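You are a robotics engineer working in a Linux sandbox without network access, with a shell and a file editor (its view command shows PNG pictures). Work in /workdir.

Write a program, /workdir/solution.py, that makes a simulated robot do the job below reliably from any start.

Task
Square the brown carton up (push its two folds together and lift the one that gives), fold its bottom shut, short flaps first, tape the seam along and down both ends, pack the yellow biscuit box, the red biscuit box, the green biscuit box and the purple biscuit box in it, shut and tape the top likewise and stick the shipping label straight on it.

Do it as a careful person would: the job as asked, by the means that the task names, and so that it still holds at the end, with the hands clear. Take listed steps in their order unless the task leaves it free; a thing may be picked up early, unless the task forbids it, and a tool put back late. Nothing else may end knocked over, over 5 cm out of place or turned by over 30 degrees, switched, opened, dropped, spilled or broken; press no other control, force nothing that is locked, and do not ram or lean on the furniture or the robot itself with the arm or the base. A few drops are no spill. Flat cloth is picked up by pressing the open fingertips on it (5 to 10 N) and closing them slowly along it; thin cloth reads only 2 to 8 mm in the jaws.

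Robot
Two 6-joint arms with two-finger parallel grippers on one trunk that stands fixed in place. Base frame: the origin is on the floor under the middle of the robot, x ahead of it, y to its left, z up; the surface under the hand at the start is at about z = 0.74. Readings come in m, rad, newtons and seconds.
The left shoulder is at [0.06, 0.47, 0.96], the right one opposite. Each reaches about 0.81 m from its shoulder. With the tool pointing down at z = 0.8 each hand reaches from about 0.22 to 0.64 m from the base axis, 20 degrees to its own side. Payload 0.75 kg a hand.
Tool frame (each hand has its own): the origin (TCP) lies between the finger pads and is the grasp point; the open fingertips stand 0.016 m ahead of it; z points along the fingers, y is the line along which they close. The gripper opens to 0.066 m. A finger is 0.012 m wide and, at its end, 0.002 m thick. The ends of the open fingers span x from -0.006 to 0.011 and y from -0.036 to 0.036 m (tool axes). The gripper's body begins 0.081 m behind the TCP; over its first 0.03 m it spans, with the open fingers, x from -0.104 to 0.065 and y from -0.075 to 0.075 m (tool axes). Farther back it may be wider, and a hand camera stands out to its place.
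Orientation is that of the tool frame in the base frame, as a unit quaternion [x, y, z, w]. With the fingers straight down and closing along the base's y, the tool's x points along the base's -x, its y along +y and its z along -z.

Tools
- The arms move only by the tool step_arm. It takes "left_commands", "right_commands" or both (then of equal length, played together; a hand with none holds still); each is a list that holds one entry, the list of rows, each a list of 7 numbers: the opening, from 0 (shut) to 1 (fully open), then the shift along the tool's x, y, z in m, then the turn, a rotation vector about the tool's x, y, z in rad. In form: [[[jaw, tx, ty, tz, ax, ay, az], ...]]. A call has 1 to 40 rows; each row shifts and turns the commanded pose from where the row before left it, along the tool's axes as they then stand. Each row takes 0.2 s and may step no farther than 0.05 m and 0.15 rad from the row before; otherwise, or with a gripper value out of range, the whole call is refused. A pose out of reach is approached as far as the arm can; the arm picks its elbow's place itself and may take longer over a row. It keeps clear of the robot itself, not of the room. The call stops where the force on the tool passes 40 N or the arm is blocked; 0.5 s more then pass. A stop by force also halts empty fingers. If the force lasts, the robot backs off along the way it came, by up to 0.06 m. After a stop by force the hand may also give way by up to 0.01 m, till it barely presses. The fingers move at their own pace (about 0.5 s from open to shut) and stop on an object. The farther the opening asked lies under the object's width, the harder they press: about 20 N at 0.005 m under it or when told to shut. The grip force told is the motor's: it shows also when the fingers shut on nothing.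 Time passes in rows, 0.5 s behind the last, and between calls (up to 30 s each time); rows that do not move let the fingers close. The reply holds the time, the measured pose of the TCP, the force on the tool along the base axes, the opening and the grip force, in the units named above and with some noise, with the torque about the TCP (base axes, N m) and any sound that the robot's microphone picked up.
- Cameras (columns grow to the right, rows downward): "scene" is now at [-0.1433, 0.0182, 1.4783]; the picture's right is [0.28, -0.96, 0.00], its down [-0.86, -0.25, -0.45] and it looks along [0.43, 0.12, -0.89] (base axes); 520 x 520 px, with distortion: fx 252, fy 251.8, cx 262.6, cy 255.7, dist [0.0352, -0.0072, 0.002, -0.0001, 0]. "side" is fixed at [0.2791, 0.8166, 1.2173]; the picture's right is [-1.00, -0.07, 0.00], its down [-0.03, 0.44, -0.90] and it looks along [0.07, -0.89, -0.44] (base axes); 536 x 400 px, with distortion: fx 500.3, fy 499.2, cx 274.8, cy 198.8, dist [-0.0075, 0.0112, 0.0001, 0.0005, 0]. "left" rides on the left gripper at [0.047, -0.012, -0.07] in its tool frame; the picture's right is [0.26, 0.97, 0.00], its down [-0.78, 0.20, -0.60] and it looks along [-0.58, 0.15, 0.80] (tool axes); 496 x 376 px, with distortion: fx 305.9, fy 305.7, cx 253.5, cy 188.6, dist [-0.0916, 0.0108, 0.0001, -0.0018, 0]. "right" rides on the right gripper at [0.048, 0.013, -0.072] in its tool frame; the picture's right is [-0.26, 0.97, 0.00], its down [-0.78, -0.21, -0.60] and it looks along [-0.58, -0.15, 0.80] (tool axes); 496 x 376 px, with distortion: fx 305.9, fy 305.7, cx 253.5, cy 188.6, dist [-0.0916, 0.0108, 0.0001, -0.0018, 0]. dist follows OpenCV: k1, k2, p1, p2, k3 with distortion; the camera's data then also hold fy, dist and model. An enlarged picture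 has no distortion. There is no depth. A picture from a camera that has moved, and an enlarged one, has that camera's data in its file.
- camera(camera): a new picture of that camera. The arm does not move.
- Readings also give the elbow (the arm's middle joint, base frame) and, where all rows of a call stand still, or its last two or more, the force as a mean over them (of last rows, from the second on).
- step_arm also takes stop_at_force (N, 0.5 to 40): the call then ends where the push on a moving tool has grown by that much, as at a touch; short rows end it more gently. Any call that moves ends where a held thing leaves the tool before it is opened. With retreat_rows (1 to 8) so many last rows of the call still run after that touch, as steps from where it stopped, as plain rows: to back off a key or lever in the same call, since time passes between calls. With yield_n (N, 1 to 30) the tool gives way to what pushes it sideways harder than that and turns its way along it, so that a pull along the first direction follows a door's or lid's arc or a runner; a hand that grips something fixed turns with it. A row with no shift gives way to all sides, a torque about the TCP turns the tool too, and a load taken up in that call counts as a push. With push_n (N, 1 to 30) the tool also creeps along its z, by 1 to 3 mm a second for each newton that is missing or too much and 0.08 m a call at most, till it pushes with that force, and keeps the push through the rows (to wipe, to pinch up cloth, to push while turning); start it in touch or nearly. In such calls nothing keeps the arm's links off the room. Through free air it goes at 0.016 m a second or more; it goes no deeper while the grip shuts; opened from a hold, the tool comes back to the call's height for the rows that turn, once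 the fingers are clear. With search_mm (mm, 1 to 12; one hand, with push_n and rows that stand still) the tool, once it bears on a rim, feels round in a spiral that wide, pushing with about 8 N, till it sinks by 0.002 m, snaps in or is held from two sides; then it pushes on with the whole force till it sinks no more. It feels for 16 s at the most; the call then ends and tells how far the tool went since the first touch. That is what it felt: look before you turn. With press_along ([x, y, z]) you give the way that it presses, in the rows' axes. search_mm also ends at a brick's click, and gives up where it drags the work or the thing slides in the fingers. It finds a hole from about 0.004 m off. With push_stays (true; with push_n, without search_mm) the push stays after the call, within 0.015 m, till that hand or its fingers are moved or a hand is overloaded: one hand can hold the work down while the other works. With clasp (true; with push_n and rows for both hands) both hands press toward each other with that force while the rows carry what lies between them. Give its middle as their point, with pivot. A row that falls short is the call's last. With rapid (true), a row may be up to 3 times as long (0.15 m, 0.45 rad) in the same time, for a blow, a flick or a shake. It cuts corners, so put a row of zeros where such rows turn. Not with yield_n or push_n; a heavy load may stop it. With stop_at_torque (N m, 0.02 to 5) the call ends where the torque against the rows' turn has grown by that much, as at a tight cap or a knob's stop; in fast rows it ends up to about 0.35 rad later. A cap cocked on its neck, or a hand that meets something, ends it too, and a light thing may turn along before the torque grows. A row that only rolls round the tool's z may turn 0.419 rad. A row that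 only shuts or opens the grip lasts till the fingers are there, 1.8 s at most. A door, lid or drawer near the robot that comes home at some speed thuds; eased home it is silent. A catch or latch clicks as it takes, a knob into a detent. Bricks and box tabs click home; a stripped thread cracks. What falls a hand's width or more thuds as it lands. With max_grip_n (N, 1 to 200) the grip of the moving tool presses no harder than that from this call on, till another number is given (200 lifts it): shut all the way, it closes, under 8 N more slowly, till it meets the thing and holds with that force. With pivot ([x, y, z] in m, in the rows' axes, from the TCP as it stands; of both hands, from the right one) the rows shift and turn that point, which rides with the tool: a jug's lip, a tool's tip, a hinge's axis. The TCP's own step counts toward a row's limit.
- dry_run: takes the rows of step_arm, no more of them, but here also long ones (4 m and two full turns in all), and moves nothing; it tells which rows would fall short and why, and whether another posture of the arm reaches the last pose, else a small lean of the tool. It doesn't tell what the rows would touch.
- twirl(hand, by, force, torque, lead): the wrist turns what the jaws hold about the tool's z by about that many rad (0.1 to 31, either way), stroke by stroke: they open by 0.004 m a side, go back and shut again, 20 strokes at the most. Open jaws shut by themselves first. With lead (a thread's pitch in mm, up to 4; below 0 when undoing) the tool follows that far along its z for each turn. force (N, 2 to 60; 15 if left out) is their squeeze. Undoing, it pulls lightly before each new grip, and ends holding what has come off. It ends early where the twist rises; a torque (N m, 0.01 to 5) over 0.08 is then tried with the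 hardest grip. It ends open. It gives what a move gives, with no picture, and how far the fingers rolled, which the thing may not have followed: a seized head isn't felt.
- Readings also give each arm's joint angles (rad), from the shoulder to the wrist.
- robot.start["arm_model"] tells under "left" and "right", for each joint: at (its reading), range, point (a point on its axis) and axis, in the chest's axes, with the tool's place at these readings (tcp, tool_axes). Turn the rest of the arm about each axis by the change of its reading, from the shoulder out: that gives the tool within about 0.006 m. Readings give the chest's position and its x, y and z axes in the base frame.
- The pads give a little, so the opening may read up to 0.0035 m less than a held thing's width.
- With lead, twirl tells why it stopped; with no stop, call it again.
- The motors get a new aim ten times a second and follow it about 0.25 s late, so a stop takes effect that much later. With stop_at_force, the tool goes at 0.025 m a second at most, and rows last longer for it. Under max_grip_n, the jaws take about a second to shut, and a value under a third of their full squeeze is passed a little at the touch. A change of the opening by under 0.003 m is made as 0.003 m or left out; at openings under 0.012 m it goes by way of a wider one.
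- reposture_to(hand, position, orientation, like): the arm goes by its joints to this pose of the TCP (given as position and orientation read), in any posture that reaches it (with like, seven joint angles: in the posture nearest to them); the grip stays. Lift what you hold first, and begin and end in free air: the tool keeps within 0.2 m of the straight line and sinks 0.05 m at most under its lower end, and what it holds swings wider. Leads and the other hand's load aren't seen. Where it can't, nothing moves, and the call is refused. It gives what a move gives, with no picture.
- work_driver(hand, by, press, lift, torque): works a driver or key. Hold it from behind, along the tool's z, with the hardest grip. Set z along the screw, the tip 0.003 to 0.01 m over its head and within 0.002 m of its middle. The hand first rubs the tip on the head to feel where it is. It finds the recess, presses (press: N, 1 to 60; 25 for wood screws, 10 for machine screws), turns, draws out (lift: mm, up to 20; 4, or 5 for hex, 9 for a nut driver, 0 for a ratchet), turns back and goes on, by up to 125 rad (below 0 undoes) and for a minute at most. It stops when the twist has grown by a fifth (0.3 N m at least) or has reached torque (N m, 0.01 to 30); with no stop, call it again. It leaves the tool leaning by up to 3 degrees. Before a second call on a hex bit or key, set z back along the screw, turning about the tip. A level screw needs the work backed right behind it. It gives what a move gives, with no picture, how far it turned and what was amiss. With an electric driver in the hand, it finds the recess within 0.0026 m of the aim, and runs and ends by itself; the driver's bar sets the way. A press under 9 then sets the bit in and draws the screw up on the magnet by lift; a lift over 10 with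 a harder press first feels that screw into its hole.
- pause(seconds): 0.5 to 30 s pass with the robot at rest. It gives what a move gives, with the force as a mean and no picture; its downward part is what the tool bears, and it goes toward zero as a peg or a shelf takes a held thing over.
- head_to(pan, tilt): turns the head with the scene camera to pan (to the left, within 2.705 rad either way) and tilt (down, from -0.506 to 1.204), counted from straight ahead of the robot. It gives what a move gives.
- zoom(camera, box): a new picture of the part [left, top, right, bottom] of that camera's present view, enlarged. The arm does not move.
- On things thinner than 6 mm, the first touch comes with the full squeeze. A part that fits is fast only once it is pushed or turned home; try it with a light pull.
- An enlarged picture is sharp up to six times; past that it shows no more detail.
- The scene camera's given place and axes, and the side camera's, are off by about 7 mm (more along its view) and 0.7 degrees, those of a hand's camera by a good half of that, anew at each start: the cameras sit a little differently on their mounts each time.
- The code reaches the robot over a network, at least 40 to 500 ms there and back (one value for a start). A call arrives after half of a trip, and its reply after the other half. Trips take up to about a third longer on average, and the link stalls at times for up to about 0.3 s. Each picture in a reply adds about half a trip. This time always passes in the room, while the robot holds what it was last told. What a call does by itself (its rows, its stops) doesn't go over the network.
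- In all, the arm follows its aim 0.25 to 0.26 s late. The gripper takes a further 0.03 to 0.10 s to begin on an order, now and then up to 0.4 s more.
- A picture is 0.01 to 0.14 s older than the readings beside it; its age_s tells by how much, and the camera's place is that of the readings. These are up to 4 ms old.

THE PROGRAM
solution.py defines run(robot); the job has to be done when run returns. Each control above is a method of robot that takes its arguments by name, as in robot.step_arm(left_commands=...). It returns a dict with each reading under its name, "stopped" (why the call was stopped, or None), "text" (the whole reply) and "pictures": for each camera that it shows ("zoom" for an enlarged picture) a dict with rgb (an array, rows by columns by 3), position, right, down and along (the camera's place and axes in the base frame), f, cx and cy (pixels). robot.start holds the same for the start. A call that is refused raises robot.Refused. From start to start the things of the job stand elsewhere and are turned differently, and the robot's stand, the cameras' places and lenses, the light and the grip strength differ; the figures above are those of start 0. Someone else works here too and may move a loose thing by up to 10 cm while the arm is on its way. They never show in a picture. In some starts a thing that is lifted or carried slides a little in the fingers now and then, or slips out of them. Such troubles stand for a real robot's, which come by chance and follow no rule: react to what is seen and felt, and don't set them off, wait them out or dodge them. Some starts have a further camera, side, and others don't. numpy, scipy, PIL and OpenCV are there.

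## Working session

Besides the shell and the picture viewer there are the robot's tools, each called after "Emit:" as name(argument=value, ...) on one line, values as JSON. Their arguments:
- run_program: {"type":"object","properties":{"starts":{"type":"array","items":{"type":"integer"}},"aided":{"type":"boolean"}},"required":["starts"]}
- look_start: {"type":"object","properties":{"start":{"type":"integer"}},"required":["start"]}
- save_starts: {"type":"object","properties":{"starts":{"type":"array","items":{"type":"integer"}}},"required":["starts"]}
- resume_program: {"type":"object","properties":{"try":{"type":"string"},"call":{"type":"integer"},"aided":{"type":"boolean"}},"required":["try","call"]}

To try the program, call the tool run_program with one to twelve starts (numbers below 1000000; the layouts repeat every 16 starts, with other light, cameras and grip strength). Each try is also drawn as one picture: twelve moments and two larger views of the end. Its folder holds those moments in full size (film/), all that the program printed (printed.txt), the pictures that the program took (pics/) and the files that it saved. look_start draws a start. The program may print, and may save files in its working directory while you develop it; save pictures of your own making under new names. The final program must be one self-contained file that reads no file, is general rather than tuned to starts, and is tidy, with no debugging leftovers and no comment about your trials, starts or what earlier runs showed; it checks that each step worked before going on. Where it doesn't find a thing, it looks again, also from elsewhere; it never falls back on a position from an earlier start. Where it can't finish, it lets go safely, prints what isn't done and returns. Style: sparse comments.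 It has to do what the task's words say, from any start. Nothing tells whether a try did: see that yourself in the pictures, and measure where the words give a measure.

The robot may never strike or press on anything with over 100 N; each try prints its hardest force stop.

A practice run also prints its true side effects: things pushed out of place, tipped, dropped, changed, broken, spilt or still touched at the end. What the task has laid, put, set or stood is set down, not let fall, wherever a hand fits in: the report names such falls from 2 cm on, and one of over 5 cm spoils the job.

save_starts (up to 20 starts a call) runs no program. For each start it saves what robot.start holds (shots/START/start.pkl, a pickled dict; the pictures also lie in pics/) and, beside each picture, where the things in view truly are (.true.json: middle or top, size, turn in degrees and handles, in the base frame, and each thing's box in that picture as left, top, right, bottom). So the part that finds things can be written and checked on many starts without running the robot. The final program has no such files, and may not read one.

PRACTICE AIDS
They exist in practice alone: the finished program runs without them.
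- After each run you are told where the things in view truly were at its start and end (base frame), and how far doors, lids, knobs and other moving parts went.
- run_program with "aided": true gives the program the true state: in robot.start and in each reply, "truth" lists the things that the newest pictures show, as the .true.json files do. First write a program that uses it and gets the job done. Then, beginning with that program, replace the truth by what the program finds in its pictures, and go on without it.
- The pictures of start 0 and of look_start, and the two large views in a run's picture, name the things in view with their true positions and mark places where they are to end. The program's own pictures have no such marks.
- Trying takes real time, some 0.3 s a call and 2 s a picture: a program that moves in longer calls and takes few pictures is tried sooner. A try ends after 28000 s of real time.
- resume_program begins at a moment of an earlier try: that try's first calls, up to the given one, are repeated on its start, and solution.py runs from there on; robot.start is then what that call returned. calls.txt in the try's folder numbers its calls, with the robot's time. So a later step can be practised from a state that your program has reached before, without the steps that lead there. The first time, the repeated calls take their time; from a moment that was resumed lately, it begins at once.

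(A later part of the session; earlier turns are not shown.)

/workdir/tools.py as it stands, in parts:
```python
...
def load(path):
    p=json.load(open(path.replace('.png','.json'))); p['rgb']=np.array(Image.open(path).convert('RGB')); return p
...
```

```bash
cd /workdir && cat src/core.py src/room.py
```

```text
import cv2
import numpy as np
from scipy.optimize import least_squares
from scipy.spatial.transform import Rotation as Rot

TABLE = 0.74
TIP = 0.016
HANDS = ("left", "right")
X, Y, Z = np.eye(3)


class Failed(Exception):
    pass


def unit(v):
    v = np.asarray(v, float)
    return v / np.linalg.norm(v)


def turn(axis, deg):
    return Rot.from_rotvec(unit(axis) * np.radians(deg)).as_matrix()


def wrap(deg, period=360.0):
    return (deg + period / 2) % period - period / 2


def frame(R=None, p=(0, 0, 0)):
    T = np.eye(4)
    if R is not None:
        T[:3, :3] = R
    T[:3, 3] = p
    return T


def inv(T):
    return frame(T[:3, :3].T, -T[:3, :3].T @ T[:3, 3])


def at(T, p):
    return np.asarray(p, float) @ T[:3, :3].T + T[:3, 3]


def shifted(T, d):
    return frame(T[:3, :3], T[:3, 3] + d)


def rotvec(R):
    return Rot.from_matrix(R).as_rotvec()


def aim(z, y):
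    """Tool axes with the fingers along z, closing along y."""
    z = unit(z)
    y = unit(np.asarray(y, float) - z * (z @ y))
    return np.column_stack([np.cross(y, z), y, z])


def tip_at(p, R, side=0.0):
    """Tool pose that puts the fingertips at p."""
    return frame(R, np.asarray(p, float) - R @ [0, side, TIP])


def blend(A, B, s):
    R = A[:3, :3] @ Rot.from_rotvec(s * rotvec(A[:3, :3].T @ B[:3, :3])).as_matrix()
    return frame(R, A[:3, 3] + s * (B[:3, 3] - A[:3, 3]))


SHOULDER = {"left": np.array([0.06, 0.47, 0.96]), "right": np.array([0.06, -0.47, 0.96])}
UPPER, FORE, WRIST, CROOK = np.hypot(0.3, 0.06), 0.3, 0.1997, np.arctan2(0.06, 0.3)
LIMITS = np.array([[-3.054, 3.054], [-1.815, 1.221], [0.035, 3.106], [-3.054, 3.054], [-1.832, 2.199], [-3.054, 3.054]])


def postures(hand, T):
    """The sets of six joint angles that give a tool pose, limits aside."""
    s = 1.0 if hand == "right" else -1.0
    w = T[:3, 3] - WRIST * T[:3, 2] - SHOULDER[hand]
    head, r, d = np.arctan2(w[1], w[0]), np.hypot(w[0], w[1]), np.linalg.norm(w)
    if not abs(UPPER - FORE) < d < UPPER + FORE:
        return []
    lean = np.arctan2(r, w[2]) - np.arccos((UPPER ** 2 + d * d - FORE ** 2) / (2 * UPPER * d))
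    dip = np.arctan2(UPPER * np.cos(lean) - w[2], r - UPPER * np.sin(lean))
    M = (turn(Z, np.degrees(head)) @ turn(Y, np.degrees(dip) + 90)).T @ T[:3, :3]
    bend = np.arccos(np.clip(M[2, 2], -1, 1))
    a, b = np.arctan2(M[1, 2], M[0, 2]), np.arctan2(M[2, 1], -M[2, 0])
    options = []
    for roll, pitch, spin in ((a, bend, b), (a + np.pi, -bend, b + np.pi)):
        q = np.array([s * head, lean - CROOK, dip + np.pi / 2 - lean + CROOK, s * roll, pitch, s * spin])
        q[[3, 5]] = wrap(q[[3, 5]], 2 * np.pi)
        options.append(q)
    return options


def joints_for(hand, T, near):
    """The posture for T that follows on from near, or None."""
    options = [near + wrap(q - near, 2 * np.pi) for q in postures(hand, T)]
    return min(options, key=lambda q: np.abs(q - near)[3:].sum(), default=None)


def pose_for(hand, q):
    s = 1.0 if hand == "right" else -1.0
    head, lean, elbow, roll, pitch, spin = np.degrees(q) * [s, 1, 1, s, 1, s]
    upper = turn(Z, head) @ turn(Y, lean)
    fore = upper @ turn(Y, elbow)
    R = fore @ turn(Z, roll) @ turn(Y, pitch) @ turn(Z, spin)
    return frame(R, SHOULDER[hand] + upper @ [0.06, 0, 0.3] + FORE * fore[:, 2] + WRIST * R[:, 2])


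def slack(q):
    return -1.0 if q is None else min((q - LIMITS[:, 0]).min(), (LIMITS[:, 1] - q).min())


def between(A, B, step=0.02, swing=0.1):
    n = max(np.linalg.norm(B[:3, 3] - A[:3, 3]) / step, np.linalg.norm(rotvec(A[:3, :3].T @ B[:3, :3])) / swing)
    n = max(1, int(np.ceil(n - 1e-6)))
    return [blend(A, B, (k + 1) / n) for k in range(n)]


def margin(hand, path, q):
    """How far a path stays from the joint limits and a straight wrist, and its last posture."""
    worst = 1.0
    for A, B in zip(path[:1] + path, path):
        for T in between(A, B):
            last, q = q, joints_for(hand, T, q)
            if q is None:
                return -1.0, last
            worst = min(worst, slack(q), abs(q[4]) - 0.12, 0.6 - np.abs(q - last).max())
    return worst, q


def best_posture(hand, path):
    """The posture to begin a path in, and the margin that it keeps."""
    rated = [(margin(hand, path, q)[0], q) for q in postures(hand, path[0])]
    return max(rated, key=lambda r: min(r[0], 0.25) - 0.02 * abs(r[1][3]), default=(-1.0, None))


class View:
    """A picture with its camera."""

    def __init__(self, pic, fix=None):
        self.rgb = pic["rgb"]
        self.K = np.array([[pic["f"], 0, pic["cx"]], [0, pic.get("fy", pic["f"]), pic["cy"]], [0, 0, 1.0]])
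        self.dist = np.array(pic.get("dist", np.zeros(5)), float)
        R = Rot.from_matrix(np.column_stack([pic["right"], pic["down"], pic["along"]])).as_matrix()
        self.told = frame(R, pic["position"])
        self.T = self.told if fix is None else self.told @ fix

    def project(self, P):
        c = at(inv(self.T), P)
        x, y = c[..., 0] / c[..., 2], c[..., 1] / c[..., 2]
        k1, k2, p1, p2 = self.dist[:4]
        r2 = x * x + y * y
        k = 1 + k1 * r2 + k2 * r2 * r2
        u = x * k + 2 * p1 * x * y + p2 * (r2 + 2 * x * x)
        v = y * k + p1 * (r2 + 2 * y * y) + 2 * p2 * x * y
        return np.stack([self.K[0, 0] * u + self.K[0, 2], self.K[1, 1] * v + self.K[1, 2]], -1)

    def rays(self, uv):
        n = cv2.undistortPoints(np.asarray(uv, float).reshape(-1, 1, 2), self.K, self.dist).reshape(-1, 2)
        return np.column_stack([n, np.ones(len(n))]) @ self.T[:3, :3].T

    def on_plane(self, uv, z):
        d = self.rays(uv)
        return self.T[:3, 3] + d * ((z - self.T[2, 3]) / d[:, 2])[:, None]


class Arm:
    """One arm's aim, and the lead that its command needs to overcome joint friction."""

    def __init__(self, hand, pose, q):
        self.hand, self.jaw = hand, 1.0
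        self.band = np.array([[-6, -18, -4, -6, -5, -6], [6, 6, 12, 6, 4, 6]]) * 1e-3
        self.rebase(pose, q)

    def rebase(self, pose, q):
        self.goal = self.cmd = pose
        self.q, self.lead = q, np.zeros(6)

    def command(self, T, q=None):
        q = joints_for(self.hand, T, self.q) if q is None else q
        self.lead = np.clip(self.lead + 6 * (q - self.q), *self.band)
        last, self.goal, self.q, self.cmd = self.cmd, T, q, pose_for(self.hand, q + self.lead)
        D = inv(last) @ self.cmd
        over = max(np.linalg.norm(D[:3, 3]) / 0.0495, np.linalg.norm(rotvec(D[:3, :3])) / 0.1485)
        if over > 1:
            self.cmd = blend(last, self.cmd, 1 / over)
            D = inv(last) @ self.cmd
        return [float(v) for v in (self.jaw, *D[:3, 3], *rotvec(D[:3, :3]))]

    def learn(self, measured, retry):
        miss = wrap(self.q - joints_for(self.hand, measured, self.q), 2 * np.pi)
        for j, e in enumerate(np.clip(miss, -0.02, 0.02)):
            for side in (0, 1):
                if abs(self.lead[j] - self.band[side, j]) < 5e-4:
                    self.band[side, j] += e * (0.9 if retry else 0.4)
                    self.band[1 - side, j] += 0.25 * e
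                    break
            if self.band[1, j] - self.band[0, j] < 0.004:
                self.band[:, j] = self.band[:, j].mean() + np.array([-0.002, 0.002])
            if retry and abs(e) > (0.0012 if j < 3 else 0.003):
                self.lead[j] = self.band[int(e > 0), j]


class Rig:
    """The two arms, commanded by poses in the base frame."""

    def __init__(self, robot):
        self.robot = robot
        self.reply = robot.start
        self.bias = {h: np.zeros(3) for h in HANDS}
        self.arms = {h: Arm(h, self.read(h), self.joints(h)) for h in HANDS}

    def read(self, hand):
        return frame(Rot.from_quat(self.reply[hand + "_orientation"]).as_matrix(), self.reply[hand + "_position"])

    def pose(self, hand):
        return shifted(self.read(hand), self.bias[hand])

    def tip(self, hand):
        return at(self.pose(hand), [0, 0, TIP])

    def goal(self, hand):
        return shifted(self.arms[hand].goal, self.bias[hand])

    def lag(self, hand):
        return at(self.goal(hand), [0, 0, TIP]) - self.tip(hand)

    def heard(self, sound):
        return any(line.startswith("heard") and sound in line for line in self.reply["text"].split("\n"))

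    def pause(self, seconds):
        self.reply = self.robot.pause(seconds=seconds)

    def joints(self, hand):
        return np.delete(np.array(self.reply[hand + "_joint angles"]), 2)

    def force(self, hand):
        return np.array(self.reply[hand + "_ft_force"])

    def opening(self, hand):
        return self.reply[hand + "_opening"]

    def move(self, left=None, right=None, speed=0.2, spin=0.65, jaw=None, rest=0, **options):
        """Play both hands through their poses together; jaw maps a hand to its opening."""
        paths = {h: list(np.reshape(p, (-1, 4, 4))) for h, p in zip(HANDS, (left, right)) if p is not None}
        for h, width in (jaw or {}).items():
            self.arms[h].jaw = width
            paths.setdefault(h, [self.goal(h)])
        steps = {h: [self.goal(h)] for h in paths}
        for i in range(max(map(len, paths.values()))):
            ends = {h: (steps[h][-1], p[min(i, len(p) - 1)]) for h, p in paths.items()}
            n = max(max(np.linalg.norm(B[:3, 3] - A[:3, 3]) / min(0.2 * speed, 0.042),
                        np.linalg.norm(rotvec(A[:3, :3].T @ B[:3, :3])) / min(0.2 * spin, 0.135))
                    for A, B in ends.values())
            n = max(1, int(np.ceil(n - 1e-6)))
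            for h, (A, B) in ends.items():
                steps[h] += [blend(A, B, (k + 1) / n) for k in range(n)]
        steps = {h: [shifted(T, -self.bias[h]) for T in s[1:] + s[-1:] * rest] for h, s in steps.items()}
        for h, s in steps.items():
            q = self.arms[h].q
            for T in s:
                q = joints_for(h, T, q)
                if slack(q) < 0:
                    raise Failed(f"the {h} hand cannot reach {np.round(T[:3, 3], 2)}")
        for first in range(0, len(next(iter(steps.values()))), 40):
            rows = {h + "_commands": [[self.arms[h].command(T) for T in s[first:first + 40]]] for h, s in steps.items()}
            self.reply = self.robot.step_arm(**rows, **options)
            for h in steps:
                D = inv(self.goal(h)) @ self.pose(h)
                if np.linalg.norm(D[:3, 3]) > 0.04 or np.linalg.norm(rotvec(D[:3, :3])) > 0.2:
                    self.reply["stopped"] = self.reply["stopped"] or f"the {h} hand fell short"
            if self.reply["stopped"]:
                for h in HANDS:
                    self.arms[h].rebase(self.read(h), self.joints(h))
                return self.reply["stopped"]
        return None

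    def go(self, hand, path, jaw=None, **options):
        return self.move(**{hand: path}, jaw=None if jaw is None else {hand: jaw}, **options)

    def enter(self, hand, path):
        """Through free air to the first pose of a path, in a posture that can follow all of it."""
        path = list(np.reshape(path, (-1, 4, 4)))
        room, q = best_posture(hand, path)
        if room < 0:
            raise Failed(f"the {hand} hand cannot follow its way from {np.round(path[0][:3, 3], 2)}")
        if margin(hand, [self.goal(hand)] + path, self.arms[hand].q)[0] > min(room - 0.02, 0.08):
            return self.go(hand, path[0], speed=0.21)
        arm, q0 = self.arms[hand], self.arms[hand].q
        sweep = [pose_for(hand, q0 + s * (q - q0)) for s in np.linspace(0, 1, 50)]
        n = 1 + int(49 * max(max(np.linalg.norm(B[:3, 3] - A[:3, 3]) / 0.04, np.linalg.norm(rotvec(A[:3, :3].T @ B[:3, :3])) / 0.13)
                             for A, B in zip(sweep, sweep[1:])))
        rows = [arm.command(pose_for(hand, v), v) for v in np.linspace(q0, q, n + 1)[1:]]
        for first in range(0, n, 40):
            self.reply = self.robot.step_arm(**{hand + "_commands": [rows[first:first + 40]]})
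        if self.reply["stopped"] or np.abs(self.joints(hand) - q).max() > 0.3:
            arm.rebase(self.read(hand), self.joints(hand))
            raise Failed(f"the {hand} arm did not get into its posture")

    def settle(self, *hands, within=0.0012, tries=3):
        """In free air, trim the command until the hands stand where they were aimed."""
        for n in range(tries + 1):
            off = [h for h in hands if np.linalg.norm(self.lag(h)) > within]
            if not off or n == tries:
                break
            for h in off:
                self.arms[h].learn(self.read(h), retry=True)
            self.move(**{h: self.goal(h) for h in off}, rest=1)

    def place(self, left=None, right=None, within=0.0012, **options):
        stopped = self.move(left, right, rest=1, **options)
        if not stopped:
            self.settle(*[h for h, p in zip(HANDS, (left, right)) if p is not None], within=within)
        return stopped


def grid(lo, hi, step=0.012):
    axes = [np.linspace(a, b, 2 + int((b - a) / step)) for a, b in zip(lo, hi)]
    P = np.stack(np.meshgrid(*axes), -1).reshape(-1, 3)
    return P[(np.isclose(P, lo) | np.isclose(P, hi)).sum(1) >= 1]


def finger_corners(s):
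    """Cross-section of the +y finger, shut, at s behind its tip."""
    t = min(s, 0.065)
    return [(x, y, TIP - s) for x in (-0.003 - 0.34 * t, 0.01 + 0.29 * t) for y in (0.087 * t, 0.0015 + 0.36 * t)]


FINGER = np.array([p for s in np.arange(0, 0.091, 0.009) for p in finger_corners(s)])
BODY = np.vstack([grid(*b) for b in (((-0.018, -0.075, -0.101), (0.018, 0.075, -0.076)),
                                     ((0.035, -0.027, -0.097), (0.063, 0.027, -0.072)),
                                     ((-0.112, -0.025, -0.134), (-0.03, 0.025, -0.091)),
                                     ((-0.035, -0.03, -0.23), (0.035, 0.03, -0.101)))])


def hand_points(T, jaw, fingers=True):
    side = FINGER + [0, 0.033 * jaw, 0]
    return at(T, np.vstack([BODY, side, side * [1, -1, 1]]) if fingers else BODY)


class Block:
    """A box-shaped obstacle: its middle as a frame, and its size."""

    def __init__(self, T, size):
        self.T, self.half = T, np.array(size) / 2

    def gap(self, P):
        d = np.abs(at(inv(self.T), P)) - self.half
        return float((np.linalg.norm(np.maximum(d, 0), axis=1) + np.minimum(d.max(1), 0)).min())

    def points(self):
        return at(self.T, grid(-self.half, self.half))


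DECK = Block(frame(None, [-0.13, 0, 0.787]), [0.6, 1.3, 0.092])


def gap(P, blocks):
    return min((b.gap(P) for b in blocks), default=1.0)
```

```bash
cd /workdir && cat src/job.py
```

```text
# The carton: half its inner length and width, the height of its walls and of its flaps.
LONG, WIDE, WALL, FLAP = 0.1, 0.067, 0.091, 0.068
SIGNS = (("left", 1), ("right", -1))
DOWN = aim(-Z, Y)
PARK = {"left": frame(DOWN, [0.24, 0.36, 1.0]), "right": frame(DOWN, [0.24, -0.38, 1.0])}
ROLLER = np.array([0.2345, -0.0335, 0])
NOSE = np.array([0.243, 0, -0.029])
GRIP = 0.015


def sin(deg):
    return np.sin(np.radians(deg))


def cos(deg):
    return np.cos(np.radians(deg))


def flat(x, y, z, yaw):
    return frame(turn(Z, yaw), [x, y, z])


def yaw_of(T):
    return np.degrees(np.arctan2(T[1, 0], T[0, 0]))


def leaning(outward, forward=0.0):
    """Fingers down and closing along y, the wrist leant to the left and toward the robot."""
    return turn(Y, -forward) @ turn(X, -outward) @ DOWN


def inward(s, pitch):
    """Fingers pointing in from the left (s = 1) or right end, closing across, the camera block on top."""
    return aim([0, -s * cos(pitch), -sin(pitch)], -s * X)


def upright(R):
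    return R if R[2, 0] < 0 else R @ turn(Z, 180)


def gun_at(C, y, z, lean, x=0.0):
    """The gun travelling toward the carton's right end with its roller's middle at (x, y, z)."""
    G = np.column_stack([[0, -sin(lean), -cos(lean)], [0, cos(lean), -sin(lean)], X])
    return C @ frame(G, np.array([x, y, z]) - G @ ROLLER)


def easiest(hand, paths, enough=0.13):
    """The first path that keeps enough margin, or else the one that keeps most."""
    return max(paths, key=lambda path: min(best_posture(hand, path)[0], enough))


class Job:
    def __init__(self, rig, sight):
        self.rig, self.sight = rig, sight

    def both(self, pose, *steps, **options):
        """Play pose(s, *step) with the left hand (s = 1) and the right."""
        return self.rig.move(*[[pose(s, *np.atleast_1d(step)) for step in steps] for _, s in SIGNS], **options)

    def enter_both(self, pose, *steps):
        for hand, s in SIGNS:
            self.rig.enter(hand, [pose(s, *np.atleast_1d(step)) for step in steps])

    def jaws(self, width, rest=1):
        self.rig.move(jaw={h: width for h in HANDS}, rest=rest)

    def park(self, *hands):
        for hand in hands or HANDS:
            self.rig.enter(hand, PARK[hand])

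    def crack_open(self, F, heights):
        """Push the two folds together with the fingertips and lift the right one."""
        rig = self.rig

        def fold(s, push, left_z, right_z):
            if s > 0:
                return F @ tip_at([0, LONG - push, left_z], leaning(28), -0.0015)
            return F @ tip_at([0, -LONG - 2 * WIDE + push, right_z], leaning(-14), -0.033)

        rig.move(jaw={"left": 0, "right": 1})
        self.enter_both(fold, (-0.012, 0.1, 0.1), (-0.012, 0, 0))
        self.both(fold, (-0.012, 0.02, 0.02), rest=1)
        rig.settle(*HANDS, within=0.002)
        self.both(fold, (-0.012, -0.004, -0.004), speed=0.04, rest=1)
        table = [at(inv(F) @ rig.pose(h), [0, side, TIP])[2] for h, side in zip(HANDS, (-0.0015, -0.033))]
        low, high = np.add(table, heights)
        self.both(fold, (-0.01, low, high), speed=0.03, rest=1)
        rig.settle(*HANDS, within=0.0007)
        for push, lift in ((0.004, 0), (0.007, 0.008), (0.01, 0.02), (0.018, 0.025), (0.026, 0.03)):
            self.both(fold, (push, low + 0.2 * push, high + lift), speed=0.03)
        self.note(f"push {push} {np.round(table, 4)}")
        return table

    def square(self, F):
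        rig = self.rig
        table = self.crack_open(F, (0.001, 0.0077))
        travel = np.clip(at(F, [0, LONG, 0])[1] + 0.02, 0.02, 0.09)

        def shift(angle):
            return travel * (1 - cos(min(angle, 90)))

        def stop(angle, push=0.008):
            up = np.interp(angle, (55, 100), (0, 0.05))
            p = [0, LONG - shift(angle) - push - up * cos(angle), table[0] + 0.002 + up * sin(angle)]
            return F @ tip_at(p, leaning(np.interp(angle, (45, 85, 110), (28, 46, 58)), 200 * up), -0.0015)

        def notch(angle):
            push, press, lean = (np.interp(angle, (20, 70, 95), v) for v in ((0.014, 0.01, 0.006), (0, 0, 0.006), (14, 14, 0)))
            p = [0, -LONG - shift(angle) - 2 * WIDE * cos(angle) + push, table[1] + 0.004 + 2 * WIDE * sin(angle) - press]
            return F @ tip_at(p, leaning(-lean), -0.033)

        rig.move(stop(20, 0.014), notch(20), speed=0.03, rest=1)
        self.note("20")
        for angles in ((30, 45), (60, 75), (82, 88), (95, 102), (108, 113)):
            rig.move([stop(a) for a in angles], [notch(a) for a in angles], speed=0.05, rest=1)
            self.note(f"{angles}")
        away = rig.goal("left")
        rig.move(left=[shifted(away, F[:3, :3] @ d) for d in ([0, 0.03, 0.01], [0, 0.07, 0.09], [-0.03, 0.12, 0.17])], speed=0.12)
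        self.note("away")
        rig.move(right=[notch(a) for a in (120, 127, 132)], speed=0.05, rest=1)
        self.note("over")
        rig.pause(6)
        rig.move(right=[shifted(rig.goal("right"), F[:3, :3] @ d) for d in ([0, -0.01, 0.07], [0, -0.12, 0.13])], speed=0.08)
        self.park()
        return F @ frame(np.column_stack([Y, Z, X]), [0, -travel, WIDE + 0.003])

    def stand(self, K, C):
        """Take the lying tube by its short bottom flaps and stand it bottom up."""
        rig = self.rig
        end = C @ frame(np.column_stack([Y, X, -Z]), [0, 0, -WALL / 2])
        R = aim([0, -sin(47), cos(47)], X)
        R = R if R[1, 0] < 0 else R @ turn(Z, 180)

        def pinch(s, share, back=0.0, up=0.0):
            T = blend(K, end, share)
            if up:
                T[2, 3] = TABLE + up + (WALL / 2 + FLAP) * sin(90 * share) + 0.07 * cos(90 * share) + 0.02 * sin(180 * share)
            return T @ tip_at(np.array([s * (LONG + 0.0015), 0.003, -0.091]) - back * R[:, 2], R)

        way = [(v, 0, 0.012) for v in np.linspace(0, 1, 12)] + [(1,)]
        self.jaws(0.7, rest=0)
        self.enter_both(pinch, (0, 0.06, 0.07), (0, 0.05), (0,), *way)
        self.both(pinch, (0, 0.05), rest=1)
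        rig.settle(*HANDS, within=0.002)
        self.both(pinch, (0,), speed=0.06, rest=1)
        self.jaws(0, rest=2)
        self.note("pinched")
        self.both(pinch, *way[:-1], speed=0.1)
        self.both(pinch, (1,), speed=0.04, rest=1)
        self.jaws(0.6, rest=2)
        self.both(lambda s, up, tilt: C @ tip_at([0, s * LONG, up], leaning(0, tilt)), (0.07, -35), (0.11, -10), speed=0.12)

    def short_flaps(self, C):
        """Fold both short flaps far in and hold them until their creases have set."""
        def finger(s, angle, r=0.05, up=0.0):
            p = [0, s * (LONG + 0.0015 - r * sin(angle)), r * cos(angle) - 0.0035 + up]
            return C @ tip_at(p, leaning(12.5 * s, 8))

        self.jaws(0, rest=0)
        self.enter_both(finger, (-30, 0.06, 0.06), (-30, 0.06), (90,), (146,))
        self.both(finger, (-30, 0.06), rest=1)
        self.rig.settle(*HANDS, within=0.002)
        self.both(finger, (0, 0.054), 30, 55, 80, 100, 120, 140, 150, speed=0.08, rest=1)
        self.note("short over")
        self.rig.pause(30)
        self.rig.pause(20)
        self.both(finger, 120, 100, 80, 55, (55, 0.05, 0.07), speed=0.1)

    def long_flaps(self, C, start, far, rest, goal=None):
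        """Pinch the long flaps at opposite ends, slide the carton to goal and bend them to far."""
        goal = C if goal is None else goal

        def pinch(s, angle, share=1.0, back=0.0, up=0.0):
            R = upright(inward(s, 31.5))
            T = shifted(blend(C, goal, share), up * Z) @ frame(turn(Y, -s * angle), [s * WIDE, 0, 0])
            return T @ tip_at(np.array([s * 0.0015, s * 0.08, 0.045]) - back * R[:, 2], R)

        slide = [(start, v, 0, 0.004) for v in np.linspace(0, 1, 5)] + [start]
        bend = list(np.linspace(start, far, 9))
        ease = list(np.linspace(far, rest, 4))
        self.jaws(0.6, rest=0)
        self.enter_both(pinch, (start, 0, 0.06, 0.04), (start, 0, 0.05), (start, 0), *slide, *bend, *ease, (rest, 1, 0.05))
        self.both(pinch, (start, 0, 0.05), rest=1)
        self.rig.settle(*HANDS, within=0.002)
        self.both(pinch, (start, 0), speed=0.08, rest=1)
        self.jaws(0, rest=2)
        self.note("pinched")
        if goal is not C:
            self.both(pinch, *slide, speed=0.08, spin=0.3, rest=1)
            self.note("slid")
        self.both(pinch, *bend, spin=0.4, rest=1)
        self.note("bent")
        self.rig.pause(25)
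        self.both(pinch, *ease, spin=0.4, rest=1)
        self.jaws(0.4)
        self.both(pinch, (rest, 1, 0.05), (rest, 1, 0.06, 0.05), speed=0.1)

    def press_shut(self, C):
        """Press both long flaps flat with the left hand's open fingers."""
        rig = self.rig
        path = easiest("left", [[C @ tip_at([0, 0.04, z], upright(turn(Z, yaw) @ inward(1, pitch))) for z in (0.085, 0.06, 0, -0.024)]
                                for yaw, pitch in ((0, 35), (0, 28), (8, 28), (12, 25), (18, 25), (-15, 25))])
        rig.move(jaw={"left": 1.0})
        rig.enter("left", path)
        rig.place(left=path[1], within=0.002)
        rig.go("left", path[2], speed=0.05)
        rig.move(jaw={"left": 0.65}, rest=1)
        rig.go("left", path[3], speed=0.05, rest=1)
        self.note("pressed")

    def gun_way(self, G):
        """From the grip on the lying gun up an arc about its nose."""
        grip = tip_at([GRIP - 0.004, 0, -0.005], leaning(0, 8))[:3, 3]
        return [G @ frame(leaning(0, 8 - a / 7), NOSE + turn(Y, a) @ (grip - NOSE)) for a in (0, 10, 20, 30, 40, 50)]

    def take_gun(self, G):
        """Lift the gun so that it hangs from the fingers, and swing it to their near side."""
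        rig = self.rig
        way = self.gun_way(G)
        rig.move(jaw={"right": 0.7})
        rig.enter("right", [shifted(way[0], 0.12 * Z)] + way)
        rig.place(right=shifted(way[0], 0.04 * Z), within=0.002)
        rig.place(right=way[0], speed=0.08)
        rig.go("right", way[0], jaw=0, rest=2)
        self.note("gripped")
        rig.go("right", way, speed=0.08)
        high = [way[-1][0, 3] - 0.08, way[-1][1, 3], 1.06]
        rig.go("right", [frame(G[:3, :3] @ DOWN, high)], speed=0.08, rest=2)
        self.note("hanging")
        rig.go("right", [frame(G[:3, :3] @ leaning(0, a), high) for a in (25, 50, 25)], spin=0.4, rest=2)
        self.note("swung")

    def return_gun(self, G):
        rig = self.rig
        way = self.gun_way(G)
        high = [way[-1][0, 3] - 0.04, way[-1][1, 3], 1.06]
        rig.go("right", [frame(G[:3, :3] @ leaning(0, a), high) for a in (25, 0, -15)], speed=0.1, spin=0.4, rest=2)
        self.note("swung back")
        rig.go("right", [shifted(way[-1], 0.03 * Z)] + way[::-1], speed=0.08, rest=1)
        self.note("laid")
        rig.move(jaw={"right": 0.8}, rest=1)
        rig.go("right", shifted(rig.goal("right"), 0.13 * Z))

    def hold_aside(self, C):
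        """Pin the carton down by its near edge, clear of the seam."""
        rig = self.rig
        path = easiest("left", [[C @ tip_at([-0.054, 0.03, z], upright(turn(Z, yaw) @ inward(1, 33))) for z in (0.04, -0.03)]
                                for yaw in (55, 48, 40)])
        rig.go("left", shifted(rig.goal("left"), 0.065 * Z), speed=0.1)
        rig.move(jaw={"left": 0})
        rig.enter("left", path)
        rig.go("left", path[1], speed=0.05, rest=1)
        self.note("pinned")

    def grip_on_gun(self):
        return inv(self.sight.held_gun()) @ self.rig.pose("right")

    def roll(self, C, H, *steps, **options):
        self.rig.go("right", [gun_at(C, *step) @ H for step in steps], **{"speed": 0.04, "rest": 1, **options})
        self.note(f"{steps[-1]}")

    def tack(self, C):
        H = self.grip_on_gun()
        self.roll(C, H, (-0.16, 0.06, -12), (-0.06, 0.045, -12), speed=0.1)
        H = self.grip_on_gun()
        self.roll(C, H, (-0.045, 0.002, -10))
        self.roll(C, H, (-0.075, 0.002, -10))
        self.roll(C, H, (-0.08, 0.04, -12), (-0.15, 0.08, -20), speed=0.08)
```

```bash
cd /workdir && cat src/dev.py src/exp.py tmp/ld.py
```

```text
import json, pickle, os
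np.set_printoptions(precision=4, suppress=True, linewidth=200)
_LOG = open("log.txt", "w")
def log(*a):
    print(*a, file=_LOG, flush=True)
def truth(rig, reply=None):
    return {t["name"].replace("brown carton ", "").replace(" biscuit box", ""): t for t in (reply or rig.reply).get("truth", [])}
def state(rig, tag="", hands=HANDS):
    for h in hands:
        P = rig.pose(h); C = rig.goal(h)
        log(f"{tag} t={rig.reply['time_s']} {h[0]} tip", at(P, [0, 0, TIP]), "err mm", np.round(1000 * (P[:3, 3] - C[:3, 3]), 1), "deg", np.round(np.degrees(rotvec(P[:3, :3] @ C[:3, :3].T)), 1), "F", rig.force(h), "o", rig.opening(h), rig.reply[h + "_grip_force"], rig.reply["stopped"] or "")
    extra = [l for l in rig.reply["text"].split("\n") if not l.startswith(("time_s", "left_", "right_", "chest", "head", "left joints", "right joints", "truth"))]
    if extra: log("   ", extra)
def carton(rig, tag=""):
    t = truth(rig)
    c = t.get("brown carton")
    log(tag, "carton", c and (c["centre"], c["yaw"], c["tilt"]), {k.replace(" flap", "").replace("bottom", "b").replace("top", "t").replace(" ", "_"): v["now"] for k, v in t.items() if "now" in v})
_N = [0]
def snap(rig, tag, P=(0.35, -0.05, 0.8), w=0.22, cams=("scene", "side")):
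    from PIL import Image
    for c in cams:
        if c in HANDS:
            r = rig.robot.camera(camera=c); pic = r["pictures"][c]
        else:
            if not hasattr(rig, "_full"): rig._full = {}
            if c not in rig._full:
                try: rig._full[c] = rig.robot.camera(camera=c)["pictures"][c]
                except rig.robot.Refused: continue
            v = View(rig._full[c]); uv = v.project(np.array(P)); H, W = v.rgb.shape[:2]
            s = w * v.K[0, 0] / np.linalg.norm(v.T[:3, 3] - P); sy = min(s * H / W, H / 2); s = sy * W / H
            u0 = np.clip(uv[0] - s, 0, W - 2 * s); v0 = np.clip(uv[1] - sy, 0, H - 2 * sy)
            r = rig.robot.zoom(camera=c, box=[int(u0), int(v0), int(u0 + 2 * s), int(v0 + 2 * sy)]); pic = r["pictures"]["zoom"]
        Image.fromarray(pic["rgb"]).save(f"s{_N[0]:02d}_{tag}_{c}.png")
        if "truth" in r: rig.reply["truth"] = r["truth"]
    _N[0] += 1
class Counter:
    """Counts calls so that checkpoints can be resumed."""
    def __init__(self, robot, n=0):
        self._r, self.n, self.start, self.Refused = robot, n, robot.start, robot.Refused
    def __getattr__(self, k):
        f = getattr(self._r, k)
        def call(**kw):
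            self.n += 1
            return f(**kw)
        return call
def mark(rig, name, **extra):
    d = {k: v for k, v in rig.__dict__.items() if k not in ("robot",)}
    pickle.dump((rig.robot.n, d, extra), open(f"cp_{name}.pkl", "wb"))
    log(f"## checkpoint {name}: call {rig.robot.n}")
def begin(robot, cp=None, cls=None):
    import sys, types
    m = types.ModuleType(Rig.__module__); m.__dict__.update(globals()); sys.modules[Rig.__module__] = m
    rig = (cls or Rig)(Counter(robot))
    extra = {}
    if cp:
        n, d, extra = pickle.load(open("/workdir/runs/" + cp, "rb"))
        rig.__dict__.update(d); rig.robot.n = n
    return rig, extra
def true_box(rig, fresh=True):
    """Box frame (origin middle, x toward the left wall, y toward the back wall, z bottom to top) and wall angle."""
    if fresh:
        r = rig.robot.zoom(camera="scene", box=[130, 130, 390, 390]); rig.reply["truth"] = r["truth"]
    t = truth(rig)
    th = [t[k]["now"] if k != "back wall" else 180 - t[k]["now"] for k in ("right wall", "left wall", "back wall") if k in t]
    th = th[0] if th else 90.0
    c, s = np.cos(np.radians(th)), np.sin(np.radians(th))
    o = np.array([-0.067 * c, 0.067 * s, 0])
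    loc = {"left wall": (0.1 - 0.134 * c, 0.134 * s, 0), "right wall": (-0.1, 0, 0), "back wall": (-0.1 - 0.134 * c, 0.134 * s, 0)}
    for e, sg in (("bottom", -1), ("top", 1)):
        loc.update({f"front {e} flap": (0, -0.0015, sg * 0.0455), f"back {e} flap": (-0.134 * c, 0.134 * s + 0.0015, sg * 0.0455),
                    f"left {e} flap": (0.1015 - 0.067 * c, 0.067 * s, sg * 0.042), f"right {e} flap": (-0.1015 - 0.067 * c, 0.067 * s, sg * 0.042)})
    A, B = [], []
    for k, p in loc.items():
        if k in t: A.append(np.array(p) - o); B.append(t[k]["pivot"])
        if k in t and k.endswith("wall"): A.append(np.array(p) - o - 0.06 * Z); B.append(t[k]["pivot"] + 0.06 * np.array(t[k]["axis"]))
    if "brown carton" in t: A.append(np.array([0, -0.0015, 0]) - o); B.append(t["brown carton"]["centre"])
    A, B = np.array(A), np.array(B)
    R = Rot.align_vectors(B - B.mean(0), A - A.mean(0))[0].as_matrix()
    return frame(R, B.mean(0) - R @ A.mean(0)), th
def flaps(rig):
    return " ".join(f"{k[0]}{k.split()[1][0]}={v['now']:.0f}" for k, v in sorted(truth(rig).items(), key=lambda kv: kv[0].split()[1:] + [kv[0]]) if k.endswith("flap"))
def short(rig, tag):
    try:
        K, th = true_box(rig, False); b = f"box {K[:3, 3].round(3)} x{K[:3, 0].round(2)} z{K[:3, 2].round(2)} th {th}"
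    except Exception: b = "box ?"
    log(tag, *[rig.tip(h).round(3) for h in HANDS], rig.force("left").round(0), rig.force("right").round(0), b, flaps(rig), rig.reply["stopped"] or "")
def level(K):
    """Frame at the hinge plane: y along the length toward the left, z up."""
    y = K[:3, 0] * np.sign(K[1, 0]); y = unit([y[0], y[1], 0])
    return frame(np.column_stack([np.cross(y, Z), y, Z]), K[:3, 3] + 0.0455 * Z)
def run(robot):
    try:
        go(robot)
    except Exception as e:
        import traceback; log("FAILED", repr(e), [(f.name, f.lineno) for f in traceback.extract_tb(e.__traceback__)[1:]])
def true_gun(rig, fresh=True):
    """Gun frame (origin handle middle), using the tool's y as a hint."""
    if fresh:
        r = rig.robot.zoom(camera="scene", box=[130, 100, 450, 420]); rig.reply["truth"] = r["truth"]
    g = truth(rig)["red tape gun"]; h = np.array(g["handles"][0]); d = np.array(g["centre"]) - h
    y = rig.pose("right")[:3, 1]
    R = Rot.align_vectors([unit(d), y], [unit([0.093, 0.017, 0]), Y], weights=[100, 1])[0].as_matrix()
    return frame(R, h)
def heard(rig):
    return " ".join(l for l in rig.reply["text"].split("\n") if l.startswith("heard"))
class TrueSight:
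    def __init__(self, rig): self.rig = rig
    def fresh(self):
        r = self.rig.robot.zoom(camera="scene", box=[100, 80, 460, 440]); self.rig.reply["truth"] = r["truth"]; return truth(self.rig)
    def flat_carton(self):
        c = self.fresh()["brown carton"]; return flat(*c["centre"][:2], TABLE, c["yaw"] + 90)
    def tube(self, guess):
        self.fresh(); return true_box(self.rig, False)[0]
    def standing(self, guess):
        self.fresh(); return level(true_box(self.rig, False)[0])
    def gun(self):
        g = self.fresh()["red tape gun"]; return flat(*g["handles"][0], g["yaw"])
    def held_gun(self, guess=None):
        self.fresh(); return true_gun(self.rig, False)
class DevJob(Job):
    C = None; watch = True
    def note(self, tag):
        rig = self.rig; hs = heard(rig); st = rig.reply["stopped"] or ""
        out = [f"{rig.robot.n} {tag}: lag"] + [(1000 * rig.lag(h)).round().astype(int) for h in HANDS] + ["o", *[round(1000 * rig.opening(h), 1) for h in HANDS]]
        if self.watch:
            t = self.sight.fresh()
            try:
                K, th = true_box(rig, False); out += [f"box {K[:3, 3].round(3)} yaw {yaw_of(level(K)):.0f} z{K[:3, 2].round(2)} th {th}", flaps(rig)]
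            except Exception: pass
            if "red tape gun" in t and t["red tape gun"]["centre"][2] > 0.78:
                G = true_gun(rig, False); H = inv(rig.pose("right")) @ G
                out += ["psi", round(np.degrees(np.arctan2(H[0, 0], H[2, 0]))), "pry", round(np.degrees(np.arcsin(H[1, 0])))]
                if self.C is not None:
                    D = inv(self.C) @ G
                    out += ["roller", (1000 * at(D, ROLLER)).round().astype(int), "lean", round(np.degrees(np.arctan2(-D[1, 0], -D[2, 0])))]
        log(*out, st, hs)
def job_at(robot, cp=None):
    rig, e = begin(robot, cp)
    if not cp: rig.reply = rig.robot.head_to(pan=-0.08, tilt=0.95)
    return DevJob(rig, TrueSight(rig)), rig, e
def go(robot):
    j, rig, e = job_at(robot)
    j.park()
    K = j.square(j.sight.flat_carton()); K = j.sight.tube(K); j.note("lying"); mark(rig, "lying")
    snap(rig, "park", P=(0.33, -0.03, 0.8), w=0.4, cams=("scene",))
    C = flat(0.30, -0.02, TABLE + WALL + FLAP, 0)
    j.stand(K, C); C = j.sight.standing(C); j.note("stood"); mark(rig, "stood", C=C)
    j.short_flaps(C); C = j.sight.standing(C); j.note("short"); mark(rig, "short", C=C)
    D = flat(0.315, -0.07, C[2, 3], 28)
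    j.long_flaps(C, 0, 86, 45, D); D = j.sight.standing(D); j.note("long"); mark(rig, "long", C=D)
    j.park("right"); j.press_shut(D); D = j.C = j.sight.standing(D)
    G = j.sight.gun(); j.take_gun(G); mark(rig, "gun", C=D, G=G)
    j.tack(D); snap(rig, "tack", P=(0.33, -0.1, 0.95), w=0.25)
    j.hold_aside(D); mark(rig, "aside", C=D, G=G)
    snap(rig, "aside", P=(0.33, -0.1, 0.95), w=0.25)
import pickle,sys,types
src=''.join(open(f'/workdir/src/{n}.py').read() for n in ('core','room','job'))+open('/workdir/src/dev.py').read().replace('open("log.txt", "w")','sys.stdout')
m=types.ModuleType('<run_path>'); m.sys=sys; exec(src,m.__dict__); sys.modules['<run_path>']=m
globals().update({k:v for k,v in m.__dict__.items() if not k.startswith('__')})
np.set_printoptions(precision=3,suppress=True,linewidth=200)
def cp(n): return pickle.load(open('/workdir/runs/'+n,'rb'))
class Fake:
    """Ideal robot for offline reach checks."""
    class Refused(Exception): pass
    def __init__(self, start):
        self.start=dict(start); self.s=dict(start); self.s['stopped']=None; self.s['text']=''; self.n=0; self.rows=0; self.rig=None; self.trace=[]
    def step_arm(self, **kw):
        self.n+=1; self.rows+=max(len(v[0]) for k,v in kw.items() if k.endswith('commands'))
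        for h in HANDS:
            a=self.rig.arms[h]; self.s[h+'_position']=a.goal[:3,3]; self.s[h+'_orientation']=Rot.from_matrix(a.goal[:3,:3]).as_quat(); self.s[h+'_joint angles']=np.insert(a.q,2,0)
        return dict(self.s)
    def pause(self,**k): return dict(self.s)
def fake(start=3):
    r=Fake(pickle.load(open(f'/workdir/shots/{start}/start.pkl','rb'))); rig=Rig(r); r.rig=rig
    j=Job(rig,None); j.note=lambda tag: None
    return j,rig
def explain(hand,path):
    for q in postures(hand,path[0]):
        out=[]
        for A,B in zip(path[:1]+path,path):
            m,q2=margin(hand,[A,B],q); out.append(f"{m:.2f}"); q=q2
            if m<0: out.append(str(q.round(2))+str(B[:3,3].round(3))); 
            if m<=-1: break
        print(hand,*out)
_enter=Rig.enter
def enter(self,hand,path):
    try: return _enter(self,hand,path)
    except Failed: explain(hand,list(np.reshape(path,(-1,4,4)))); raise
Rig.enter=enter
```

View /workdir/start0/pics/000_scene.png

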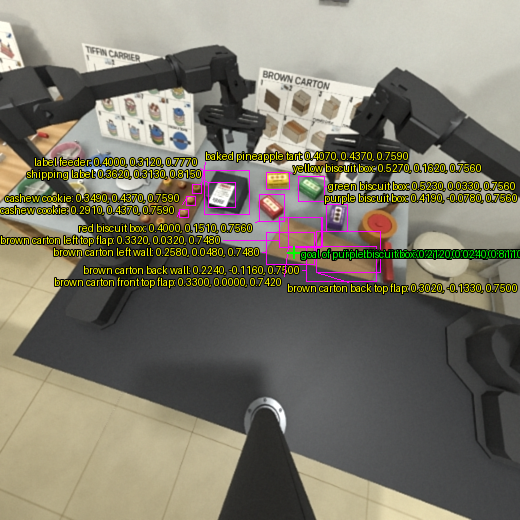

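```bash
cd /workdir
cat runs/053_start3/log.txt | cut -c1-220; ls runs/053_start3 runs/053_start3/film shots shots/3 shots/3/pics; cat tmp/f1.py; python3 -c "
import json;print(json.dumps(json.load(open('shots/3/pics/000_scene.true.json')))[:5000])"
```

```text
19 push 0.026 [-0.0014  0.0009]: lag [ -9 -21   6] [-6 24  6] o 0.0 65.9 box [ 0.336 -0.069  0.758] yaw -0 z[ 1.   -0.01 -0.  ] th 12.4 bb=0 lb=0 rb=-0 bt=0 lt=0 rt=-0  
21 20: lag [-10 -13   2] [-7 13  3] o 0.0 65.9 box [ 0.337 -0.069  0.766] yaw -0 z[ 1.   -0.01 -0.  ] th 15.7 bb=0 lb=0 rb=-0 bt=0 lt=0 rt=-0  
23 (30, 45): lag [-15 -18   2] [-3  8  2] o 0.0 65.9 box [ 0.337 -0.067  0.791] yaw -2 z[ 1.   -0.04 -0.  ] th 39.8 bb=0 lb=0 rb=-0 bt=0 lt=0 rt=-0  
25 (60, 75): lag [ -9 -12   8] [-7  6 -3] o 0.0 65.9 box [ 0.337 -0.082  0.817] yaw -0 z[ 1.   -0.01  0.  ] th 80.2 bb=0 lb=0 rb=-0 bt=0 lt=0 rt=-0  
27 (82, 88): lag [ -7 -14  11] [ -7  -4 -13] o 0.0 65.9 box [ 0.336 -0.079  0.825] yaw -0 z[ 1. -0.  0.] th 97.0 bb=0 lb=0 rb=-0 bt=0 lt=0 rt=-0  
29 (95, 102): lag [-2 -4  3] [-4 -5 -8] o 0.0 65.5 box [ 0.332 -0.075  0.807] yaw 1 z[1.   0.01 0.  ] th 109.3 bb=0 lb=0 rb=-0 bt=0 lt=0 rt=-0  
31 (108, 113): lag [ 1 -1  3] [-3 -2 -2] o 0.0 65.5 box [ 0.331 -0.068  0.801] yaw 1 z[ 1.    0.02 -0.  ] th 122.2 bb=0 lb=0 rb=-0 bt=0 lt=0 rt=-0  
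33 away: lag [ 1 -2 -2] [-3 -2 -2] o 0.0 65.9 box [ 0.331 -0.068  0.801] yaw 1 z[ 1.    0.02 -0.  ] th 122.4 bb=0 fb=0 rb=-0 bt=0 ft=0 rt=-0  
35 over: lag [ 2 -3 -2] [-6  3 -7] o 0.0 65.9 box [ 0.335 -0.048  0.791] yaw 0 z[1.   0.01 0.  ] th 135.0 bb=0 fb=0 rb=-0 bt=0 ft=0 rt=-0  
41 lying: lag [ 2 -4  0] [-1  1  1] o 0.0 65.9 box [ 0.334 -0.094  0.811] yaw 1 z[ 1.    0.01 -0.  ] th 91.4 rb=-0  
## checkpoint lying: call 42
52 pinched: lag [ 1  5 -3] [-2 -5 -1] o 2.7 2.7 box [ 0.334 -0.097  0.811] yaw 1 z[1.   0.02 0.  ] th 90.8 bb=0 fb=0 lb=-2 rb=-1 lt=-0 rt=-0  
58 stood: lag [ 2  1 -4] [-2  0  1] o 39.4 39.4 box [ 0.304 -0.02   0.854] yaw 4 z[ 0. -0. -1.] th 87.2 bb=-1 fb=0 lb=-1 rb=0 lt=-0 rt=-0  
## checkpoint stood: call 59
66 short over: lag [ 1  7 -9] [  2 -11 -10] o 0.0 0.0 box [ 0.299 -0.022  0.855] yaw 4 z[ 0.01  0.   -1.  ] th 87.7 bb=-1 fb=-6 lb=139 rb=142 lt=-0 rt=-0  
71 short: lag [ 2 -2 -1] [-1  2  0] o 0.0 0.0 box [ 0.298 -0.026  0.854] yaw 4 z[-0.  0. -1.] th 87.1 bb=-1 fb=-1 lb=85 rb=89 lt=-0 rt=-0  
## checkpoint short: call 72
81 pinched: lag [ 0 -1  1] [1 1 1] o 2.3 2.7 box [ 0.3   -0.026  0.854] yaw 5 z[-0.01 -0.   -1.  ] th 87.1 bb=-1 fb=0 lb=85 rb=85 lt=-0 rt=-0  
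83 slid: lag [ 1  0 -2] [3 1 3] o 2.3 2.3 box [ 0.315 -0.07   0.855] yaw 28 z[-0.01 -0.   -1.  ] th 87.1 bb=-1 fb=-0 lb=85 rb=85 lt=-0 rt=-0  
85 bent: lag [ 2  3 -6] [ 0 -2 -4] o 3.5 4.3 box [ 0.322 -0.065  0.854] yaw 29 z[-0.  0. -1.] th 87.5 bb=77 fb=75 lb=89 rb=89 lt=-0 rt=-0  
91 long: lag [ 2  1 -1] [-1 -1  2] o 26.5 26.5 box [ 0.319 -0.069  0.854] yaw 29 z[-0. -0. -1.] th 87.2 bb=44 fb=43 lb=88 rb=88 lt=-0 rt=-0  
## checkpoint long: call 92
100 pressed: lag [ -7   9 -31] [-1  0 -2] o 42.9 26.5 box [ 0.319 -0.07   0.854] yaw 29 z[-0.  0. -1.] th 87.2 bb=90 fb=89 lb=90 rb=90 bt=0 lt=-0  
FAILED KeyError('red tape gun') [('go', 782), ('gun', 747)]
runs/053_start3:
calls.txt
cp_long.pkl
cp_lying.pkl
cp_short.pkl
cp_stood.pkl
film
film.png
log.txt
pics
printed.txt
s00_park_scene.png
solution.py

runs/053_start3/film:
00_0s.png
01_10s.png
02_21s.png
03_33s.png
04_47s.png
05_55s.png
06_72s.png
07_84s.png
08_139s.png
09_157s.png
10_193s.png
11_213s.png

shots:
0
1
10
11
12
13
14
15
16
19
2
20
3
35
4
5
6
7
8
9

shots/3:
pics
start.pkl

shots/3/pics:
000_left.json
000_left.png
000_left.true.json
000_right.json
000_right.png
000_right.true.json
000_scene.json
000_scene.png
000_scene.true.json
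000_side.json
000_side.png
000_side.true.json
exec(open('tmp/ld.py').read())
j,rig=fake()
def show(t): print(t,rig.robot.n,rig.robot.rows,rig.joints('left').round(1),rig.joints('right').round(1))
j.park(); F=flat(0.33,0.002,TABLE,0); K=j.square(F); show('sq')
C=flat(0.30,-0.02,TABLE+WALL+FLAP,0); j.stand(K,C); show('stand')
j.short_flaps(C); show('short')
D=flat(0.315,-0.07,TABLE+WALL+FLAP,28); j.long_flaps(C,0,86,45,D); show('long')
j.park('right'); j.press_shut(D); show('press')
G=flat(0.29,-0.344,0.769,0); j.take_gun(G); show('gun'); j.return_gun(G)
j.take_gun(G)
R = aim([cos(25), 0, sin(25)], Y); H=frame(R, np.array([GRIP, 0, 0]) - R @ [0.004, 0, 0.012]); j.grip_on_gun=lambda:H
j.tack(D); show('tack'); j.hold_aside(D); show('aside')
j.roll(D,H,(0,0.04,-20),(0.135,0.035,-22),(0.135,0.0,-15),(0.135,-0.04,-8),(0.07,-0.04,3),(0.07,0.0,0),(0.08,0.002,-5),(-0.1,0.002,-10),(-0.13,0.02,-50),(-0.13,-0.01,-65),(-0.09,-0.04,-65),(-0.21,-0.03,-50)); show('tape')
{"time_s": 0.0, "things": [{"name": "brown carton", "centre": [0.33, 0.002, 0.742], "size": [0.2, 0.091, 0.004], "yaw": -90.0, "tilt": 0, "foot_top_z": [0.74, 0.743]}, {"name": "yellow biscuit box", "centre": [0.529, 0.051, 0.756], "size": [0.08, 0.05, 0.033], "yaw": -179.0, "tilt": 0, "foot_top_z": [0.74, 0.773], "box": [227, 248, 238, 265]}, {"name": "brown carton inside", "top": [0.29, 0.002, 0.811], "size": [0.188, 0.123], "yaw": -90.0}, {"name": "red biscuit box", "centre": [0.515, -0.021, 0.756], "size": [0.08, 0.05, 0.033], "yaw": -1.0, "tilt": 0, "foot_top_z": [0.74, 0.773], "box": [241, 249, 253, 265]}, {"name": "green biscuit box", "centre": [0.515, -0.105, 0.756], "size": [0.08, 0.05, 0.033], "yaw": 1.0, "tilt": 0, "foot_top_z": [0.74, 0.773], "box": [258, 246, 270, 264]}, {"name": "purple biscuit box", "centre":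 [0.541, -0.204, 0.756], "size": [0.08, 0.05, 0.033], "yaw": 139.0, "tilt": 0, "foot_top_z": [0.74, 0.773], "box": [274, 241, 289, 258]}, {"name": "shipping label", "centre": [0.433, 0.2, 0.815], "size": [0.06, 0.09, 0.0], "yaw": -90.0, "tilt": 0, "foot_top_z": [0.814, 0.816], "box": [190, 259, 206, 277]}, {"name": "brown carton back wall", "centre": [0.33, -0.132, 0.75], "moves": "turns", "axis": [-1.0, 0.0, 0.0], "pivot": [0.33, -0.232, 0.748], "now": 178.0, "shut_open": [90.0, 0.0], "box": [252, 275, 301, 298]}, {"name": "brown carton right wall", "centre": [0.33, -0.165, 0.744], "moves": "turns", "axis": [-1.0, 0.0, 0.0], "pivot": [0.33, -0.098, 0.743], "now": 2.0, "shut_open": [90.0, 0.0]}, {"name": "brown carton back bottom flap", "centre": [0.25, -0.132, 0.75], "handles": [[0.224, -0.165, 0.75]], "moves": "turns", "axis": [0.0, -1.0, 0.0], "pivot": [0.284, -0.132, 0.75], "now": 0.0, "shut_open": [90.0, 0.0], "box": [255, 292, 304, 313]}, {"name": "brown carton back top flap", "centre": [0.41, -0.132, 0.75], "handles": [[0.436, -0.132, 0.75]], "moves": "turns", "axis": [0.0, 1.0, 0.0], "pivot": [0.376, -0.132, 0.75], "now": 0.0, "shut_open": [90.0, 0.0], "box": [252, 264, 294, 280]}, {"name": "brown carton right bottom flap", "centre": [0.254, -0.165, 0.744], "handles": [[0.228, -0.144, 0.743]], "moves": "turns", "axis": [0.0, 1.0, -0.03], "pivot": [0.288, -0.165, 0.744], "now": -0.0, "shut_open": [90.0, 0.0]}, {"name": "brown carton right top flap", "centre": [0.406, -0.165, 0.744], "handles": [[0.432, -0.165, 0.744]], "moves": "turns", "axis": [0.0, -1.0, 0.03], "pivot": [0.372, -0.165, 0.744], "now": -0.0, "shut_open": [90.0, 0.0]}, {"name": "brown carton left bottom flap", "centre": [0.254, 0.035, 0.748], "handles": [[0.228, 0.014, 0.749]], "moves": "turns", "axis":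 [0.0, -1.0, 0.03], "pivot": [0.288, 0.035, 0.748], "now": 0.0, "shut_open": [90.0, 0.0], "box": [224, 297, 255, 318]}, {"name": "brown carton front bottom flap", "centre": [0.25, 0.002, 0.742], "handles": [[0.224, 0.035, 0.742]], "moves": "turns", "axis": [0.0, 1.0, 0.0], "pivot": [0.284, 0.002, 0.742], "now": 0.0, "shut_open": [90.0, 0.0], "box": [225, 298, 257, 318]}, {"name": "red tape gun", "centre": [0.383, -0.327, 0.769], "size": [0.307, 0.125, 0.058], "yaw": 0.0, "tilt": 0, "foot_top_z": [0.74, 0.798], "handles": [[0.29, -0.344, 0.769]], "box": [298, 241, 333, 299]}]}
```

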